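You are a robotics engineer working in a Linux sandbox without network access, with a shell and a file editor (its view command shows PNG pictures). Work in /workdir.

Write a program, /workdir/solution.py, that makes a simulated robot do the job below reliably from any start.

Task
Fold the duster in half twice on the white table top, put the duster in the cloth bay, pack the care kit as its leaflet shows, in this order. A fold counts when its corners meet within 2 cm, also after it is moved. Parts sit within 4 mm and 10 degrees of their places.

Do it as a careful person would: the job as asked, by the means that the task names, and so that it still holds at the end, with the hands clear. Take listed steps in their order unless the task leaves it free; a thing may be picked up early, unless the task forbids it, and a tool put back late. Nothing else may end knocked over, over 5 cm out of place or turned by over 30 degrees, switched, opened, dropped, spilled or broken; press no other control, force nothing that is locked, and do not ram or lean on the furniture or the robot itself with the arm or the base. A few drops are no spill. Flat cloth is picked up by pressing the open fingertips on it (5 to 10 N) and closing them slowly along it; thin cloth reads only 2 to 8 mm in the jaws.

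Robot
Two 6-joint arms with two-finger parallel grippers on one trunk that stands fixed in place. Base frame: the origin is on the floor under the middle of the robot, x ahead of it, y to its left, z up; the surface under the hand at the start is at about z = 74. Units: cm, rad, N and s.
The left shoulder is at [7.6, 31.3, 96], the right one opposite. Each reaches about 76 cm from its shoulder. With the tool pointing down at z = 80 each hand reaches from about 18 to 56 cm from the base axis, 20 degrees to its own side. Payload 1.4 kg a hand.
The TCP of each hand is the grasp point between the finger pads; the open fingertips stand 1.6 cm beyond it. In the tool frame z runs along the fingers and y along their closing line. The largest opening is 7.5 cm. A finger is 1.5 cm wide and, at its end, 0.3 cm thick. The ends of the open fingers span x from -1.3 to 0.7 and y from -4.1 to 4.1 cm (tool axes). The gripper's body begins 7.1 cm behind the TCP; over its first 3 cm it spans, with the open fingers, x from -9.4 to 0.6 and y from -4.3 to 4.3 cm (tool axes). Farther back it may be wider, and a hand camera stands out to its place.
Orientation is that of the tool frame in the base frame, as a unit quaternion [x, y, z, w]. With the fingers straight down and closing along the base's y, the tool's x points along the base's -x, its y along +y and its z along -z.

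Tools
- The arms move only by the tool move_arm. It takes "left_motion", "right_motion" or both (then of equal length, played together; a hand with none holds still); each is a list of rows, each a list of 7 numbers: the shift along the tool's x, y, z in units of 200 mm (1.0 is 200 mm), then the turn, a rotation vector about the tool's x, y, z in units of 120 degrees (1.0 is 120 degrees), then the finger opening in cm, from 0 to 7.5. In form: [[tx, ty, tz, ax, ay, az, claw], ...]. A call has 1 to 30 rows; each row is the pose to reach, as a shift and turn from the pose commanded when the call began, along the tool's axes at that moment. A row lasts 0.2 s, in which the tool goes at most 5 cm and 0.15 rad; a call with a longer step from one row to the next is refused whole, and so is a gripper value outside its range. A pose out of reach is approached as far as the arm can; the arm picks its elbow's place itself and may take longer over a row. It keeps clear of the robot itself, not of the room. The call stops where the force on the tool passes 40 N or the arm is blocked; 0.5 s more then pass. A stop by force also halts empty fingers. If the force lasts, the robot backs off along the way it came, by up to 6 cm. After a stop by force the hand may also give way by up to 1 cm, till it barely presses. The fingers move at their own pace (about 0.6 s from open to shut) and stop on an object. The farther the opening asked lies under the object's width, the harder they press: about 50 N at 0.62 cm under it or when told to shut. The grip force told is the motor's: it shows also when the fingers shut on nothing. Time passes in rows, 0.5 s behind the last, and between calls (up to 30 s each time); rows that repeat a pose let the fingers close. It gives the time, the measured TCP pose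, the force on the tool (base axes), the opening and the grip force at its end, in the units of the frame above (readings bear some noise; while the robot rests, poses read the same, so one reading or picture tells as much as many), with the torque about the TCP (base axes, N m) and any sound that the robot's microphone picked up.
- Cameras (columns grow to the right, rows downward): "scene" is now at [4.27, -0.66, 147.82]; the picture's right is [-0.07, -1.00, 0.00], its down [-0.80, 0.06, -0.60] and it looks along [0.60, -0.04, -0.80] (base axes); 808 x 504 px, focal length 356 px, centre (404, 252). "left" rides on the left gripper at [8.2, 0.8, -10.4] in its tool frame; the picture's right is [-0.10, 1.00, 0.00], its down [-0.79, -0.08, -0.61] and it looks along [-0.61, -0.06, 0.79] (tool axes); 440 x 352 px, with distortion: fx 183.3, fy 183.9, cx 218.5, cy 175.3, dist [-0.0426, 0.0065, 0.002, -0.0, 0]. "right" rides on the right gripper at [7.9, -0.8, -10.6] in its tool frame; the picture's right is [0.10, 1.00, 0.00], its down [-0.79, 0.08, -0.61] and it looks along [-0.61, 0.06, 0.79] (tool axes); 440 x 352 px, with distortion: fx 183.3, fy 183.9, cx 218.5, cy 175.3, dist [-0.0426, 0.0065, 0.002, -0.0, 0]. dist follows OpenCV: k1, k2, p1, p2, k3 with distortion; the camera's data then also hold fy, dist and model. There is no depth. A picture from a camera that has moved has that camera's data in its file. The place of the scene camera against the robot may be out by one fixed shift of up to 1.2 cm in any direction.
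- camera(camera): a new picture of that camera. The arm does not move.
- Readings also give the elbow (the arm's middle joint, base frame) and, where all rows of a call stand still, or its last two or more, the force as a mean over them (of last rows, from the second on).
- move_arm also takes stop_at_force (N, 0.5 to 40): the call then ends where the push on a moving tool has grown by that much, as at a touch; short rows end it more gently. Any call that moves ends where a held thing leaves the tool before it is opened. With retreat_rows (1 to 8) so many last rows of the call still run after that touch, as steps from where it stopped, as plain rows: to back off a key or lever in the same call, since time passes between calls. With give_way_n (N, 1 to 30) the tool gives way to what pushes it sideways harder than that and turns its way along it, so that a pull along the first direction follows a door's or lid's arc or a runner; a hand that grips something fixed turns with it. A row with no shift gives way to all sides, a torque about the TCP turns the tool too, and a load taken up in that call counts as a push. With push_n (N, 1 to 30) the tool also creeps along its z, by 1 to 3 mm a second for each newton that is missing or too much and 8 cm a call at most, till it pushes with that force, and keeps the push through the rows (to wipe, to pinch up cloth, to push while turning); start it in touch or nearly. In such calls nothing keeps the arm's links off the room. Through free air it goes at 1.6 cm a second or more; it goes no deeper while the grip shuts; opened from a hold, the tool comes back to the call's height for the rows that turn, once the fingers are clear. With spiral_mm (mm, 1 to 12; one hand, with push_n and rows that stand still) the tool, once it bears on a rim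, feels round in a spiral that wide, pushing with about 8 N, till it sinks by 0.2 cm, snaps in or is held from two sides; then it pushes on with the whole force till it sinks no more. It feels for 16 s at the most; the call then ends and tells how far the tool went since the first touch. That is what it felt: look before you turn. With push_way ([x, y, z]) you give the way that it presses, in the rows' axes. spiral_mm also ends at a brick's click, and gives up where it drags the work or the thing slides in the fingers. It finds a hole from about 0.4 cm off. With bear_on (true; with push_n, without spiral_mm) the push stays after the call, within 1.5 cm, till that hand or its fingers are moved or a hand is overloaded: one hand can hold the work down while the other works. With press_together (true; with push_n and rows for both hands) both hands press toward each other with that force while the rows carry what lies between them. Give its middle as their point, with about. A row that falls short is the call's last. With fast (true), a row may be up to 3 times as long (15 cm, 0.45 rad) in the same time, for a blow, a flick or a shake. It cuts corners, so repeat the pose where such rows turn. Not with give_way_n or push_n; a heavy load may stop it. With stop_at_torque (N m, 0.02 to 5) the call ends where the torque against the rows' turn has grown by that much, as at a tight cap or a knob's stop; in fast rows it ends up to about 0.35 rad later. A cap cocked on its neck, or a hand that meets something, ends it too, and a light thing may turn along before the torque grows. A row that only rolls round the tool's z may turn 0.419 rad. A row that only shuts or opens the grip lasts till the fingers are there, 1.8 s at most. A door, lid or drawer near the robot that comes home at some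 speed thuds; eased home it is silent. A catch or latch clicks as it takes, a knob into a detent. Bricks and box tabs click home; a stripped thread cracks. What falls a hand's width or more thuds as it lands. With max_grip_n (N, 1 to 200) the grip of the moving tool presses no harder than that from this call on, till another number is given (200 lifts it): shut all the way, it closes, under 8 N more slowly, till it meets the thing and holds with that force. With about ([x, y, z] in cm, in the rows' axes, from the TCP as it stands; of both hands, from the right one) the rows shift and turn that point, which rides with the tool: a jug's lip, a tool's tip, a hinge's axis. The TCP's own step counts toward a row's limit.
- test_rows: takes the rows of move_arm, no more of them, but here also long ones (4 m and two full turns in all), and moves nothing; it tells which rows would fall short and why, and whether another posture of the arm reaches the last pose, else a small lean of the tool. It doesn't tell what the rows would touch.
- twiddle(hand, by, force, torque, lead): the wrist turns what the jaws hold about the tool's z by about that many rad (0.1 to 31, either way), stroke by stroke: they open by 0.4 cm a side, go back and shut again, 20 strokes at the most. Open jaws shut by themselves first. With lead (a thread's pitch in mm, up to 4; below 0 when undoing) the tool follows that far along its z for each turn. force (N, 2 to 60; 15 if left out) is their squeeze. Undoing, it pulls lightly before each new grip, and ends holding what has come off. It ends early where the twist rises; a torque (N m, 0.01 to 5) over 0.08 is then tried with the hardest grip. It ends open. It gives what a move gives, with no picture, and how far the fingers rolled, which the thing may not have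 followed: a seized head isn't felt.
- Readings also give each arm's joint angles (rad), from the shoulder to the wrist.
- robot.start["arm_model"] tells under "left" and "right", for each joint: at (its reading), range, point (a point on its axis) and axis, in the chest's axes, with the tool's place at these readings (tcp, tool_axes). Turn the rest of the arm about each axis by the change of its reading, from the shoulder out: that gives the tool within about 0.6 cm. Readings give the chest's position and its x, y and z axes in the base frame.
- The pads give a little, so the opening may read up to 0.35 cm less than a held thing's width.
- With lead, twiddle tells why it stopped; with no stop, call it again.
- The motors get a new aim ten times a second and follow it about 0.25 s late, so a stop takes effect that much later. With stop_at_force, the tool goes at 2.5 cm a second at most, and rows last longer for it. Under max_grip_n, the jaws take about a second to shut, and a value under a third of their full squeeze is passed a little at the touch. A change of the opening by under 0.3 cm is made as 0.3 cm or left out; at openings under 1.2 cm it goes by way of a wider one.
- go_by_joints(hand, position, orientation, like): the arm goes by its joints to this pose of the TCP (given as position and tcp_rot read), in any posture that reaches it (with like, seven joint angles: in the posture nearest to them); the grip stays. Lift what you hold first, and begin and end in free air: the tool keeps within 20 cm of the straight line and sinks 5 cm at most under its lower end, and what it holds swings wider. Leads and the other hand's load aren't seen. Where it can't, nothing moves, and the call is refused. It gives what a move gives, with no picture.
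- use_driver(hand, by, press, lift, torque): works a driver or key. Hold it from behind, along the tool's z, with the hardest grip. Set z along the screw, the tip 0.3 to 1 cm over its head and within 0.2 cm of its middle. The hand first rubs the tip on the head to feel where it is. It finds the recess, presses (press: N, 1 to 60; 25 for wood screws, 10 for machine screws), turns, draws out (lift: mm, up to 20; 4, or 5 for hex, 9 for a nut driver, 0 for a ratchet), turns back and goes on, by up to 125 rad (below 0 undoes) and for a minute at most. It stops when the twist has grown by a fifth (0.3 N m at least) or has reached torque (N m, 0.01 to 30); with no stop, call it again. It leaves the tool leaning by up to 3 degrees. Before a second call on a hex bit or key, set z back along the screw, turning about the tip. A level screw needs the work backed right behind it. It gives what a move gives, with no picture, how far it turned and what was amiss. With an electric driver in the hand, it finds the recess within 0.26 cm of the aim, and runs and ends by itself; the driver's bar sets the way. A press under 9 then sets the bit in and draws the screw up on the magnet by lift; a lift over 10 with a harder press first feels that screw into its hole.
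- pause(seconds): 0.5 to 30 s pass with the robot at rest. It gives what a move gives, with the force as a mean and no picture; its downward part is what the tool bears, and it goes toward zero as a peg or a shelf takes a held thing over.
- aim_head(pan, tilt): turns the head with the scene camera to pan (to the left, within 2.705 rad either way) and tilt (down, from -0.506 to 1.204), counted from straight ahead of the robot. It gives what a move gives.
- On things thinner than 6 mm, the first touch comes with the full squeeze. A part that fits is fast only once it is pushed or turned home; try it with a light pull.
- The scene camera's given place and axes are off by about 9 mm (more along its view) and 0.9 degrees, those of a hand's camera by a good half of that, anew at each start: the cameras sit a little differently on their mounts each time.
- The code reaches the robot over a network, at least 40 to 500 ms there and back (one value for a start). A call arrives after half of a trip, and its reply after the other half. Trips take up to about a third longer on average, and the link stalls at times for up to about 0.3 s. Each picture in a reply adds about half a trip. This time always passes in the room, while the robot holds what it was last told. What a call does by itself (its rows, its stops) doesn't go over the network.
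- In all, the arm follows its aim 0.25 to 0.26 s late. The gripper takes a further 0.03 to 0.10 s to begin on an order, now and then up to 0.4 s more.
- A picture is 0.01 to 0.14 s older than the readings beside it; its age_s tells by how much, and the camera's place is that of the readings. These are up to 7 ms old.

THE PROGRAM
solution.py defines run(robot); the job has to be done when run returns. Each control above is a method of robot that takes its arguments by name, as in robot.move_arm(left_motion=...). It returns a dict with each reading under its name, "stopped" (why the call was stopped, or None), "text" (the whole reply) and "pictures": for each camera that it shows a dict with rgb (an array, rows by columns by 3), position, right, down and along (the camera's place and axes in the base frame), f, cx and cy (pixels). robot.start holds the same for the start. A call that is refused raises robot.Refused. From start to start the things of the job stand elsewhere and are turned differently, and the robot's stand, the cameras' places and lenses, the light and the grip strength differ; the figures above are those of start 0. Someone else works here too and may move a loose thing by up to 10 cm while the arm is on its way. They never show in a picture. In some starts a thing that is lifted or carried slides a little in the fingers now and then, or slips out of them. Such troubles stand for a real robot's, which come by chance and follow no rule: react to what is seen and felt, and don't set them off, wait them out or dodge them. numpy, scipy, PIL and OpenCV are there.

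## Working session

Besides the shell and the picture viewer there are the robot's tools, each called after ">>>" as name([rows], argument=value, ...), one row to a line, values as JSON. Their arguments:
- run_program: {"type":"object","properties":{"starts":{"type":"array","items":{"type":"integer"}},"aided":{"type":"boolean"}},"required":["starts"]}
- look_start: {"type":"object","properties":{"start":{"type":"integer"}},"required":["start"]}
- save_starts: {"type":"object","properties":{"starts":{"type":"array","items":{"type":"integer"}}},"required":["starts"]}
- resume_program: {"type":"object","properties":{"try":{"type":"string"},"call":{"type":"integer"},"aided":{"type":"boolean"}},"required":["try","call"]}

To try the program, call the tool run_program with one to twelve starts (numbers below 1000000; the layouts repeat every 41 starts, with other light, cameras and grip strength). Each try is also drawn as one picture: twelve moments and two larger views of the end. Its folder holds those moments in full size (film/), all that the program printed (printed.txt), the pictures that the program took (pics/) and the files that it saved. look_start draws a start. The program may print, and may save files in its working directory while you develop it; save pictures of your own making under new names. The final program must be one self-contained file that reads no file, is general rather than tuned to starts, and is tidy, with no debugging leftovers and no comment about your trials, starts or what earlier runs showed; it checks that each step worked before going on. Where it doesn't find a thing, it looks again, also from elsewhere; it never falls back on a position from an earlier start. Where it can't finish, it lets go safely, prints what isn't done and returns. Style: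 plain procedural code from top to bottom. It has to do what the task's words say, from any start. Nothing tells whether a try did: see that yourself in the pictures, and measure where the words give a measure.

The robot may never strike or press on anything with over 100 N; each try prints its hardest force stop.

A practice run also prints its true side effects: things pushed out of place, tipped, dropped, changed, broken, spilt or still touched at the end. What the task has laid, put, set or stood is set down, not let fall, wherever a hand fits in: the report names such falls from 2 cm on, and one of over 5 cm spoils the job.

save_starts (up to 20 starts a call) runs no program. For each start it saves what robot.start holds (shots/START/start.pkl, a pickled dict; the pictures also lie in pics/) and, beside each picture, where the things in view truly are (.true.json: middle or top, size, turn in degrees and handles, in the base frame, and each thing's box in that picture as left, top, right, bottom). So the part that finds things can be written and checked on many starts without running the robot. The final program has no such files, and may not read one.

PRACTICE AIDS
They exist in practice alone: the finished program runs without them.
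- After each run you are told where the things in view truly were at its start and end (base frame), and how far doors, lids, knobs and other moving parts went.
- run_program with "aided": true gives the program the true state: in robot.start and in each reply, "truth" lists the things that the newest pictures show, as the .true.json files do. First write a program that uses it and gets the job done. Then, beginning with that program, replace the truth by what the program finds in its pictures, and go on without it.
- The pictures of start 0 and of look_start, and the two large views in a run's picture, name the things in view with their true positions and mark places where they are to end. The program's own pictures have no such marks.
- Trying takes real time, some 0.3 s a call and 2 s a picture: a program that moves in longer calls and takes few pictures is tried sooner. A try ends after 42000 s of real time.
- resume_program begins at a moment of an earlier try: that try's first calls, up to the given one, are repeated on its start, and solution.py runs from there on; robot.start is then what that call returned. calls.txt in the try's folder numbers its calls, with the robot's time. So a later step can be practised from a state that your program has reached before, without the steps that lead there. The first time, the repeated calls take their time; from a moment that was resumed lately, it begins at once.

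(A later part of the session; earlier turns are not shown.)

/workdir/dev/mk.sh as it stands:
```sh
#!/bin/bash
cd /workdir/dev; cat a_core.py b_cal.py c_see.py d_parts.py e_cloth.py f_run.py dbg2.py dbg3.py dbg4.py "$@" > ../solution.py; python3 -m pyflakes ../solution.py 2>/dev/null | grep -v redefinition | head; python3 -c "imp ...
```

```bash
cd /workdir/dev; sed -n 521,1008p e_cloth.py
```

```text
        holds = {near: at_corner, far: hold_at(far, spot, bearing(far, spot) + np.array([0, 0.5, -0.5, 1, -1]), 0.0)}
        if fit_together(holds):
            top("turn", pts=[hold["spot"] for hold in holds.values()], outline=outline); print("TURN", near, way)  # DEV
            turn_out(near, far, holds, way != SIDE[near])
            return True
    return False


def end_hold(hand, end, other):
    """The plan for pinching a point that sticks out, facing the other hand's point."""
    along = other - end["tip"]
    inward = unit(end["inward"] + 0.3 * unit(along))
    return hold_at(hand, end["tip"] + OFF_TIP * inward, [angle_of(inward + weight * unit(along)) for weight in (0.5, 2, 9)],
                   pitch_for(norm(along) - 4))


def by_ends(outline, left, right):
    """Takes two points that stick out and lays the duster out between them."""
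    holds = {"left": end_hold("left", left, right["tip"]), "right": end_hold("right", right, left["tip"])}
    if not fit_together(holds):
        return False
    top("ends", pts=[hold["spot"] for hold in holds.values()], outline=outline); print("ENDS")  # DEV
    take_up(holds)
    lay_out(max(norm(between_hands()) - 1, 15.0))
    let_go(*SIDE)
    return True


def by_point(outline, edge, inward):
    """One hand takes the top layer near the border and draws the duster across the zone. The other one takes the
    corner that trails, and both lay it out."""
    for hand in sorted(SIDE, key=lambda hand: norm(edge - BASE[hand][:2]) + 15 * SIDE[hand] * inward[1]):
        hold = hold_at(hand, edge + 4.2 * inward, angle_of(inward) + np.array([0, 0.5, -0.5, math.pi, 1, -1]), 0.1, 4.6)
        if hold:
            break
    else:
        return False
    top("trail", pts=[hold["spot"]], outline=outline); print("TRAIL")  # DEV
    take_up({hand: hold})
    carry_cloth({hand: trailing_way(hand)}, 3.5)
    other, held = other_hand(hand), tip_of(hand)[:2]
    tail = max(corners_of(see_cloth("tail")), key=lambda end: norm(end["tip"] - held), default=None)
    hold = tail and norm(tail["tip"] - held) > 18 and end_hold(other, tail, held)
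    if hold and gap(hand) < 0.45:
        take_up({other: hold})
        lay_out(max(norm(between_hands()) - 1, 15.0))
        let_go(*SIDE)
    else:
        let_go(hand)
        S["trailing"] = tail["tip"] if tail else S["zone"]
    return True


def near_corners(outline):
    """The corners that face the robot if the duster lies nearly square, whether they show or not; else None."""
    middle, angle, length, width = rectangle_of(outline)
    ahead = heading(wrap(angle, math.pi / 2))
    across = np.ptp(outline @ left_of(ahead))
    if openness(outline) < 0.7 or area_of(outline) < 0.85 * length * width or abs(across - CLOTH) > 1.5:
        return None
    corners = end_corners(middle + ahead * (((outline - middle) @ ahead).min() + 0.3), -ahead, across - 0.6)
    return {hand: dict(corner, ear=math.sqrt(2) * np.linalg.norm(outline - corner["tip"], axis=1).min())
            for hand, corner in corners.items()}


def ways_to_spread(outline):
    """What the duster might be taken by: (merit, the step, its arguments)."""
    corners, middle, is_open, found = corners_of(outline), outline.mean(0), openness(outline) > 0.33, []
    for first in corners:
        from_tail, flaw = norm(first["tip"] - S["trailing"]), min(first["flaw"], 1.5)
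        found.append((8 + 25 * (not is_open) + 0.5 * norm(first["tip"] - middle) - 0.2 * from_tail - 2 * flaw, by_point,
                      (first["tip"], unit(first["inward"] + unit(middle - first["tip"])))))
        for way in (1, -1):
            rough = line_of(leg_of(outline, first, way, 1, 21))[2]
            if flaw < 1 and rough < 0.55 and is_open:
                found.append((39 - 8 * flaw - 0.3 * from_tail - 10 * rough, by_corner, (first, way)))
        for second in corners:
            between, along = first["tip"] - second["tip"], (second["index"] - first["index"]) % len(outline) * SPACING
            length, flaws = norm(between), (flaw, min(second["flaw"], 1.5))
            if unit(between)[1] > 0.5 and length > 17:
                merit = min(length, 28) - 4 * sum(flaws) - 0.3 * (first["tip"] + second["tip"] - 2 * middle)[0]
                found.append((merit - 10 * (along > length + 8 and openness(outline) > 0.6), by_ends, (first, second)))
                if max(flaws) < 1.1 and 24.5 < length < CLOTH + 1.4 and 21 < along < length + 1.5 and openness(outline) > 0.45:
                    merit = 65 if length > CLOTH - 1.2 else 40
                    found.append((merit - sum(flaws), by_edge, ({"left": first, "right": second},)))
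    if near_corners(outline):
        found.append((52, by_edge, (near_corners(outline),)))
    for k in range(0, len(outline), 16):
        found.append((0.0, by_point, (outline[k - 4], left_of(unit(outline[k] - outline[k - 8])))))
    return found


def spread_more(outline, chance):
    """Makes the most promising step towards a duster that hangs by one hem; chance varies the choice."""
    def rank(way):
        return chance * S["dice"].normal() - way[0] + 15 * (way[1] is not by_corner and way[1].__name__ == S["last step"])

    for _, step, arguments in sorted(ways_to_spread(outline), key=rank):
        if step(outline, *arguments):
            S["last step"] = step.__name__
            return
    raise Failed("the duster lies out of reach")


# ---------------------------------------------------------------- folding

# How far short of the far end, and how high, the hands pass as they lay half of the duster down and turn back over it.
FOLDING = [(1, HANGS - 0.9), (5, 23), (10.5, 20), (15, 17.3), (18.3, 14.5), (16, 11), (13, 9.2), (9.5, 6.3, 0.3 * TRAIL)]


def end_corners(end, outward, width):
    """By hand, the corners of an end of this width as they should be."""
    along = left_of(outward) * np.sign(outward[0])
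    return {hand: {"tip": end + side * width / 2 * along, "inward": unit(-outward - side * along), "legs": 7.0}
            for hand, side in SIDE.items()}


def open_along(way, steps, hands=tuple(SIDE)):
    """Lets go of what was laid down going this way. The fingers on that side keep their place while the others open;
    each step gives the opening, and how far the hands have gone on and up."""
    start, frames = {hand: S["aim"][hand] for hand in hands}, []
    for opening, ahead, up in steps:
        frames.append({})
        for hand, (p, R) in start.items():
            tip = placed(TIP, (p, R)) + R[:, 1] * np.sign(R[:2, 1] @ -way) * opening / 2 + at(way * ahead, up)
            frames[-1][hand] = (*holding(hand, tip[:2], tip[2] - S["felt table"][hand], R), opening)
    play(frames)


def slip_off(way, reach=5.0):
    """The fingers open a little as they go on, so that the hem unrolls between them and slides out."""
    steps = [(0.7, 0.6, 0)] + [(1.5, ahead, 0) for ahead in np.arange(1.4, reach, 0.67)]
    open_along(way, steps + [(1.5, reach + 0.3, 1.0), (1.5, reach + 0.3, 3.5)])


def lay_on(far, span):
    """Lays the hem that the hands hold on the far corners. Gives these as last seen."""
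    ahead = -left_of(unit(far["left"]["tip"] - far["right"]["tip"]))
    for stations in ([(HELD + 3.0, 3.1, TRAIL)] * 2, [(HELD + 0.8, 1.6, TRAIL)] + [(HELD, 1.1, TRAIL)] * 2):
        ends = {hand: corner["tip"] + (S["aim"][hand][0] - S["pose"][hand][0])[:2] * [0, 1] for hand, corner in far.items()}
        carry_cloth(facing((ends["left"] + ends["right"]) / 2, ahead, span, stations), 1.2)
        if len(stations) == 2:
            far = {hand: corner_in(look(hand), dict(corner, legs=4.75), 1.5, CLOTH_Z + 0.2) or corner for hand, corner in far.items()}
    for hand in SIDE: keep(look(hand), "down"); print("DOWN", hand, "tip-far", (tip_of(hand)[:2] - far[hand]["tip"]) @ np.array([ahead, left_of(ahead)]).T, tr() and [(np.array(c) + at(gauge(), 0) - tip_of(hand)).round(1).tolist() for c in tr()[0] if norm(c - tip_of(hand)) < 7])  # DEV
    slip_off(ahead)
    return far, ahead


def pat(corners):
    """A pinch leaves a corner curled. The shut fingertips brush these corners outwards and hold them flat."""
    def poses(inside, height):
        return {hand: holding(hand, corner["tip"] + inside * corner["inward"], levels[hand] + height, tool(-0.5 * SIDE[hand]))
                for hand, corner in corners.items()}

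    def run_through(stations, step):
        play(rows_through([{hand: (*pose, 0.0) for hand, pose in poses(*station).items()} for station in stations], step))

    levels = {hand: level_at(corner["tip"]) for hand, corner in corners.items()}
    S["grip"].update({hand: 0.0 for hand in corners})
    travel({hand: [pose] for hand, pose in poses(5.5, 4.0).items()})
    run_through([(5.5, 1.2)] + [(5.5, -0.4)] * 3, 1.0)
    levels = {hand: tip_of(hand)[2] - S["felt table"][hand] for hand in corners}
    print("   pat levels", levels, [S["last"][hand + "_ft_force"] for hand in corners])  # DEV
    run_through([(5.5, 0.9), (5.5, 0.7), (0.8, 0.6)], 0.7)
    patted("swept", corners)  # DEV
    run_through([(0.8, 1.5), (2.5, 4.0)], 1.5)
    corners = {hand: corner_in(look(hand), corner, 3.0, CLOTH_Z + level_at(corner["tip"])) or corner for hand, corner in corners.items()}
    run_through([(1.3, 2.5)] + [(0.8, -0.6)] * 15, 1.0)
    patted("held", corners)  # DEV
    run_through([(0.8, 1.0), (1.5, 4.0)], 1.5)
    patted("free", corners)  # DEV


def first_fold(span):
    """With a hem in the hands: hangs the duster, lays its lower half down towards the robot and the hem on its far
    end. Tells whether that end came to lie flat; if not, the hands still hold the duster."""
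    end = np.array([max(43.0, S["zone"][0] + 14.5), max(0.5, S["zone"][1])])
    carry_cloth(abreast(hanging_stations(end[0] + 8 - S["zone"][0]), span))
    carry_cloth(facing(end, heading(0), span, [(-8, HANGS + 2)] + [(-8, HANGS + 0.8)] * 4 + FOLDING), 1.5)
    far = {hand: corner_in(look(hand), corner, 4.0) for hand, corner in end_corners(end, heading(0), CLOTH).items()}
    between = all(far.values()) and far["left"]["tip"] - far["right"]["tip"]
    print("FAR", between, norm(between), tr())  # DEV
    if abs(norm(between) - CLOTH - 0.3) > 1.3 or min(corner["fit"] for corner in far.values()) < 0.72:
        return False
    far, ahead = lay_on(far, span)
    S["folds"] = 1
    for hand in SIDE: keep(look(hand), "laid" + hand)  # DEV
    print("LAID", strip_err(ahead))  # DEV
    pat(far)
    S["askew"] = not layers_meet(far, 1.8, 1.9)
    return True


def unfold(outline):
    """Takes the top layer of a first fold that has gone wrong and lays the duster out again."""
    middle, angle, length, width = rectangle_of(outline)
    ahead = heading(angle + math.pi / 2)
    holds = {hand: corner_hold(hand, corner, -SIDE[hand], pitch_for(length - 5), 2.5, 6.6, -2.0)
             for hand, corner in end_corners(middle + ahead * width / 2, ahead, length).items()}
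    print("UNFOLD")  # DEV
    if fit_together(holds):
        take_up(holds)
        lay_out(norm(between_hands()), HANGS - 2.2)
        smooth_far_hem()


def turn_strip(outline):
    """Presses both hands on the duster that is folded once and turns it on the table till it points ahead."""
    middle, first, _, _ = rectangle_of(outline)
    goal, frames = np.array([max(49.0, S["zone"][0] + 17), S["zone"][1] + 1]), []
    for share in [0] * 5 + list(np.linspace(0, 1, 20)) + [1] * 2:
        angle, centre = first * (1 - share), middle + share * (goal - middle)
        frames.append({hand: holding(hand, centre - side * 9 * heading(angle), 0.5, rot([-0.3 * side * math.cos(angle), 0, 0])
                                     @ tool(angle + 0.455 - 0.925 * side)) for hand, side in SIDE.items()})
    S["grip"].update({hand: 0.0 for hand in SIDE})
    approach({hand: raised(pose, 4.0) for hand, pose in frames[0].items()})
    if play(rows_through([{hand: (*raised(pose, up), 0.0) for hand, pose in frames[0].items()} for up in (1.5, 0.3, 0.3)], 2.0)):
        press([{hand: (p - at(give_of(hand, (p, R)), 0) * min(k / 4, 1), R, 0.0) for hand, (p, R) in frame.items()}
               for k, frame in enumerate(frames)], 4)
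    travel({hand: [(S["aim"][hand][0] + [0, side, 3.0], S["aim"][hand][1])] for hand, side in SIDE.items()}, 2.0)


def at_hem(ahead, trail, pitch):
    return rot(at(left_of(ahead) * trail, 0)) @ tool(angle_of(ahead) - math.pi / 2, pitch)


def at_crease(ahead, trail, yaw):
    return rot(at(left_of(ahead) * trail, 0)) @ rot(at(0.45 * ahead, 0)) @ tool(angle_of(ahead) + yaw)


def take_both_layers(corners, ahead):
    """Takes the near end of the strip. A scoop would leave the lower of the two loose corners lying. So the right hand
    lifts the crease, and the left one slides a finger under both hems beside the corners that still lie."""
    def crease_up(share):
        spot = crease + share ** 2 * (3.0 * ahead + 3.0 * along)
        return holding("right", spot, 8.4 * share, at_crease(ahead, 0.4 * share ** 2, 0.0), ahead)

    def under_hem(depth, height, opening=6.0):
        R = at_hem(ahead, -0.6, 0.6)
        lower_tip = at(corner + depth * ahead - 3.7 * along, TABLE_Z + height) + behind
        return lower_tip + R[:, 1] * np.sign(R[:2, 1] @ ahead) * opening / 2 - R @ TIP, R, float(opening)

    along, corner, behind = left_of(ahead), corners["left"]["tip"], np.zeros(3)
    hold = corner_hold("right", corners["right"], 1, 0.12, 2.7, 2.6)
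    if hold is None:
        raise LostHold
    take_up({"right": hold}, layers=2)
    crease, S["grip"]["left"] = tip_of("right")[:2], 6.0
    carry_cloth({"right": [crease_up(share) for share in (0.35, 0.6, 0.8, 1, 1)]}, 1.0)
    outline = see_cloth("tent")
    corner = max(outline[np.linalg.norm(outline - corner, axis=1) < 5], default=corner,
                 key=lambda point: point @ (0.38 * along - 0.92 * ahead)) - 0.55 * ahead
    print("TENT", (corner - corners["left"]["tip"]) @ np.array([ahead, along]).T, tr() and sorted([((np.array(c[:2]) + gauge() - corner) @ np.array([ahead, along]).T).round(1).tolist() for c in tr()[0]], key=norm)[:2])  # DEV
    p, R, _ = under_hem(-1.5, 4.0)
    approach({"left": (p + at(5 * along, 0), R)})
    play(rows_through([{"left": under_hem(-1.5, height)} for height in (3.5, 2.0, 2.0, 2.0)], 1.0))
    behind = np.clip(S["aim"]["left"][0] - S["pose"]["left"][0], -1.5, 1.5)
    print("behind", behind); show("ready", ahead)  # DEV
    play(rows_through([{"left": under_hem(depth, 1.1)} for depth in (-0.7, 1.6, 1.6)], 0.8))
    show("in", ahead)  # DEV
    for height in (1.1, 1.6):
        if play([{"left": under_hem(1.6, height, opening)} for opening in (*np.arange(gap("left"), 0.6, -0.4), 0, 0, 0)]):
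            break
    show("shut", ahead)  # DEV
    if not all(map(has_cloth, SIDE)) or gap("left") > 0.3:
        play(rows_through([{"left": under_hem(-3, 4.0, 3.0)}], 0.5))
        travel({"right": [crease_up(share) for share in (0.8, 0.6, 0.4, 0.15)]}, 1.0)
        raise LostHold


def with_strip(corner, span, stations):
    """The ways of the hands that hold the strip's end, through stations: how far short of this far left corner, how
    high, and how much the fingers trail. The twist of the crease in the right hand takes up some cloth."""
    ahead = heading(angle_of(corner["inward"]) + 0.75 * math.pi)
    left = corner["tip"] - 4.2 * left_of(ahead)
    right = left - span * left_of(ahead)
    return {"left": [holding("left", left - short * ahead, height, at_hem(ahead, trail, 0.3), ahead)
                     for short, height, trail in stations],
            "right": [holding("right", right - short * ahead, 0.85 * height, at_crease(ahead, max(trail, 0.4), -1.1), ahead)
                      for short, height, trail in stations]}


def second_fold(outline):
    """Folds the strip into a square: takes its near end, draws the strip into reach, and lays that end on the far one."""
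    middle, angle, length, width = rectangle_of(outline)
    ahead = heading(angle)
    corners = end_corners(middle - ahead * length / 2, -ahead, width)
    set_layers(ahead); S["P0"] = corners["left"]["tip"]; print("START", layers(ahead))  # DEV
    take_both_layers(corners, ahead)
    S["askew"], span = True, norm(tip_of("left") - tip_of("right")) + TAUT
    drawn = max(42.0, S["zone"][0] + 14) - corners["left"]["tip"][0]
    far = {"tip": corners["left"]["tip"] + drawn * ahead, "inward": heading(angle - 0.75 * math.pi), "legs": 4.75}
    carry_cloth(with_strip(far, span, [(drawn - 4, 6.5, -0.2), (13, 12.5, 0), (18.5, 15.8, 0)]), 1.5)
    for reach, stations in ((7.0, [(16, 11.8, 0), (12, 10.2, 0.1), (8.5, 7.6, 0.35)]), (2.5, [(4.7, 4.2, TRAIL)] * 2),
                            (1.5, [(2.4, 2.4, TRAIL)] + [(2.2, 1.4, TRAIL)] * 2)):
        show("lay", ahead)  # DEV
        seen = corner_in(look("left"), far, reach, CLOTH_Z + 0.3)
        far = seen or far
        behind = (S["aim"]["left"][0] - S["pose"]["left"][0])[:2] * [0, 1]
        carry_cloth(with_strip(dict(far, tip=far["tip"] + behind), span, stations), 1.3)
    show("down", ahead)  # DEV
    ahead = heading(angle_of(far["inward"]) + 0.75 * math.pi)
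    open_along(ahead, [(0.8, 0.4, 0), (1.6, 1, 0), (2.4, 1.6, 0), (3.2, 2.2, 0.2), (4, 3, 0.6), (4, 3.5, 1.6), (4, 3.8, 3), (4, 3.8, 4)])
    S.update({"folds": 2, "askew": False, "open corner": angle_of(-far["inward"])})
    keep(look("left"), "Lreleased"); print("RELEASED", layers(ahead))  # DEV


# ---------------------------------------------------------------- putting the duster in the bay

# The way of the fingers that tow the duster over the rim: x and y from the middle of the bay, and the height.
TOWING = [(-9.2, 14.5, 6), (-7.6, 10.7, 7), (-5.6, 6.9, 6.5), (-1.8, 1.1, 5.2), (0.6, -2, 3.4), (3.6, -5.2, 1.6)]


def diagonal_of(outline):
    """The middle of the folded duster, and the way from there to its open corner."""
    middle, angle, length, width = rectangle_of(outline)
    S["open corner"] += wrap(angle + math.pi / 4 - S["open corner"], math.pi / 2)
    out = heading(S["open corner"])
    return middle, out * (width + length) / math.sqrt(8)


def from_bay(x, y):
    return placed(np.array([BAY_X + x, y, 0]), S["caddy"])[:2]


def beside_bay():
    """Where the middle of the folded duster lies before it is towed into the bay."""
    return np.maximum(from_bay(-14, 24.5), [27.0, -math.inf])


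def turn_to_bay():
    """How far the folded duster has to turn for the corner where its creases meet to point at the bay."""
    return wrap(angle_of(S["caddy"][1][:, 0]) + 2.21 - S["open corner"])


def is_beside_bay(outline):
    middle, _ = diagonal_of(outline)
    return norm(middle - beside_bay()) < 4.5 and abs(turn_to_bay()) < 0.4


def slide_to_bay(outline):
    """Presses the open fingertips on the folded duster and slides it beside the bay."""
    middle, diagonal = diagonal_of(outline)
    turn = turn_to_bay()
    poses = [holding("right", middle + share * (beside_bay() - middle), 0.7,
                     tool(bearing("right", (middle + beside_bay()) / 2) + turn * (share - 0.5)))
             for share in list(np.linspace(0, 1, 27)) + [1] * 3]
    S["grip"]["right"] = 7.0
    approach({"right": raised(poses[0], 4.0)})
    if play(rows_through([{"right": (*raised(poses[0], up), 7.0)} for up in (1.5, 0.5, 0.5)], 2.0)):
        bear_evenly({"right": poses[0]}, 4)
        p0, R0 = S["aim"]["right"]
        press([{"right": (p + p0 - poses[0][0], R0 @ poses[0][1].T @ R, 7.0)} for p, R in poses], 4)
        S["open corner"] += turn
    st("right", "slid")  # DEV
    straight("right", *raised(S["aim"]["right"], 5.0), step=1.5)


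def stow(outline):
    """Scoops up the corner where both creases meet, which holds all layers alike, and tows the duster into the bay."""
    middle, diagonal = diagonal_of(outline)
    inward, depth = unit(diagonal), 5.0
    hold = hold_at("right", middle - diagonal + inward * (depth - OUTSIDE) / 2,
                   angle_of(inward) - math.pi / 2 + np.array([0, 0.2, -0.2, -0.4]), 0.1, depth + OUTSIDE,
                   {"tip": middle - diagonal, "inward": inward}, inward)
    if hold is None:
        raise LostHold
    R, turn = take_up({"right": hold}, 8, 4)["right"]["pose"][1], turn_to_bay() + 0.1
    watch("right", "got"); print("GOT", layers(heading(S["open corner"] - math.pi / 4)))  # DEV
    way = [holding("right", tip_of("right")[:2] - 2 * inward, 3.0, R)]
    way += [holding("right", from_bay(x, y), height, rot([0, 0, turn]) @ R) for x, y, height in TOWING]
    carry_cloth({"right": way}, 1.3)
    S.update({"folds": 3, "open corner": S["open corner"] + turn})
    watch("right", "tow"); print("TOW", layers(heading(S["open corner"] - math.pi / 4)))  # DEV
    steps = [(opening, opening, 0) for opening in (0.6, 1.2, 1.8, 2.4, 3, 3)] + [(3, 3, up) for up in (1.5, 3, 5, 7)]
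    open_along(-heading(S["open corner"]), steps, ["right"])


def corner_views(corners):
    """Close pictures of these corners, from outside and from so low down that the edges of the layers show."""
    poses = {}
    for hand, corner in corners.items():
        spot = corner["tip"] + 6.5 * corner["inward"]
        yaw = bearing(hand, spot) + np.clip(wrap(angle_of(corner["inward"]) - bearing(hand, spot)), -1.7, 1.7)
        poses[hand] = holding(hand, spot, 2.4 + 8 * level_at(spot), tool(yaw, 0.62 - 0.5 * level_at(spot)))
        S["grip"][hand] = OPEN
    if all(norm(pose[0] - S["aim"][hand][0]) < 12 for hand, pose in poses.items()):
        travel({hand: [raised(pose, 1.5), pose, pose] for hand, pose in poses.items()})
    else:
        approach(poses)
    return {hand: look(hand) for hand in corners}


def edge_marks(light):
    """Where this even picture of a corner shows sharp lines; those along its rows or columns may be faint."""
    detail, marks = cv2.GaussianBlur(light, (0, 0), 1.5) - cv2.GaussianBlur(light, (0, 0), 3.2), 0
    for across, down, least in ((0.1, 0.1, 0.014), (12, 0.1, 0.011), (0.1, 12, 0.011)):
        drawn_out = cv2.GaussianBlur(detail, (0, 0), sigmaX=across, sigmaY=down)
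        contrast = cv2.GaussianBlur(np.hypot(drawn_out, 3 * np.hypot(*np.gradient(drawn_out))), (0, 0), 1.5)
        crest = contrast > 0.7 * cv2.dilate(contrast, np.ones((15, 15))) * (across != down)
        marks |= np.uint8(crest & (contrast > max(least, 2.6 * np.median(contrast[100:, 100:]))))
    _, labels, sizes, _ = cv2.connectedComponentsWithStats(marks)
    return marks * (sizes[:, 2:4].max(1) > 24)[labels]


def top_corner(view, corner, z):
    """The corner of the top layer: the nearest point to the outline's corner that can be reached from well inside
    without crossing an edge."""
    legs = np.array([heading(angle_of(corner["inward"]) + side * math.pi / 4) for side in (1, -1)])
    spots = corner["tip"] + np.dstack(np.meshgrid(*[np.arange(-2, 8, 0.05)] * 2)) @ legs
    light = np.log(np.float32(view["rgb"]) + 10) @ np.float32([0.4, 0.4, 0.2])
    marks = edge_marks(sample(light, project(view, np.dstack([spots, np.full(spots.shape[:2], z)]))))
    smooth = cv2.erode(1 - marks, np.ones((31, 31)), borderValue=0)
    smooth[:45] = smooth[:, :45] = 0
    labels = cv2.connectedComponents(smooth)[1]
    inner = labels[140:, 140:]
    if not inner.any():
        return spots[-1, -1]
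    top = cv2.dilate(np.uint8(labels == np.bincount(inner[inner > 0]).argmax()), np.ones((43, 43)))
    return spots[top > 0][np.linalg.norm(spots[top > 0] - corner["tip"], axis=1).argmin()]


def layers_meet(corners, short, over=math.inf):
    """Whether at these corners the top layer ends less than short from the outline's corner, and less than over
    from where the corner is given."""
    views, meet = corner_views(corners), True
    for hand, corner in corners.items():
        z = CLOTH_Z + 0.2 + level_at(corner["tip"] + 5 * corner["inward"])
        seen = corner_in(views[hand], dict(corner, legs=6.0), 3.0, z)
        tip = seen and top_corner(views[hand], seen, z)
        meet &= bool(seen and norm(tip - seen["tip"]) < short and norm(tip - corner["tip"]) < over)
        checked(hand, views[hand], corners, seen, tip)  # DEV
    meet = oracle(meet)  # DEV
    return meet


def open_corner(outline):
    middle, diagonal = diagonal_of(outline)
    return {"tip": middle + diagonal, "inward": -unit(diagonal)}


def is_strip(outline):
    _, _, length, width = rectangle_of(outline)
    print("is_strip", width, length, area_of(outline) / (width * length))  # DEV
    return 13.9 < width < 15.7 and 28 < length < 31.5 and area_of(outline) > 0.9 * width * length


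def is_square(outline):
    _, _, length, width = rectangle_of(outline)
    print("is_square", width, length, area_of(outline) / (width * length))  # DEV
    return 13.5 < width and length < 16.3 and area_of(outline) > 0.84 * width * length


def is_in_bay(outline):
    return np.abs(in_caddy_frame(outline) - [BAY_X, 0]).max() < BAY_HALF + 0.6


# ---------------------------------------------------------------- the cloth's place

def choose_zone():
    """The middle of the near end of the patch of table on which the duster is spread."""
    x, y = S["table"]
    S["zone"] = np.array([max(25.0, x - 33), max(y + 1.5, -1.5)])
    S["felt table"] = {hand: TABLE_Z for hand in SIDE}


def in_zone(spots, extra=0.0):
    x, y = (spots - S["zone"]).T
    return (x < 40 + extra) & (y < 26 + extra)


def note_duster(outline):
    (x, y), sizes, angle = cv2.minAreaRect(np.float32(outline))
    S["duster"] = ((np.array([x, y, TABLE_Z]), rot([0, 0, math.radians(angle)])), np.append(sizes, 4.4) / 2, False)


def clear_zone():
    """Stands the parts that are in the duster's way farther to the left."""
    for _ in range(16):
        check_parts()
        extra = {name: 5.0 if name == "bottle" else PARTS[name]["size"][0] / 2 - 1 for name in S["parts"]}
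        names = [name for name, pose in S["parts"].items() if in_zone(pose[0][:2], extra[name])]
        names.sort(key=lambda name: (name != "bottle", norm(S["parts"][name][0][:2] - BASE["left"][:2])))
        if not any(shift_part("left", name, S["zone"] + [8, 40], lambda spots: ~in_zone(spots, extra[name] + 1.5))
                   for name in names):
            print("zone left with", names)  # DEV
            break
        park("left")
```

```bash
cd /workdir/dev; ./mk.sh l2.py; python3 -c "import ast;ast.parse(open('/workdir/solution.py').read())"
```

```text
(no output)
```

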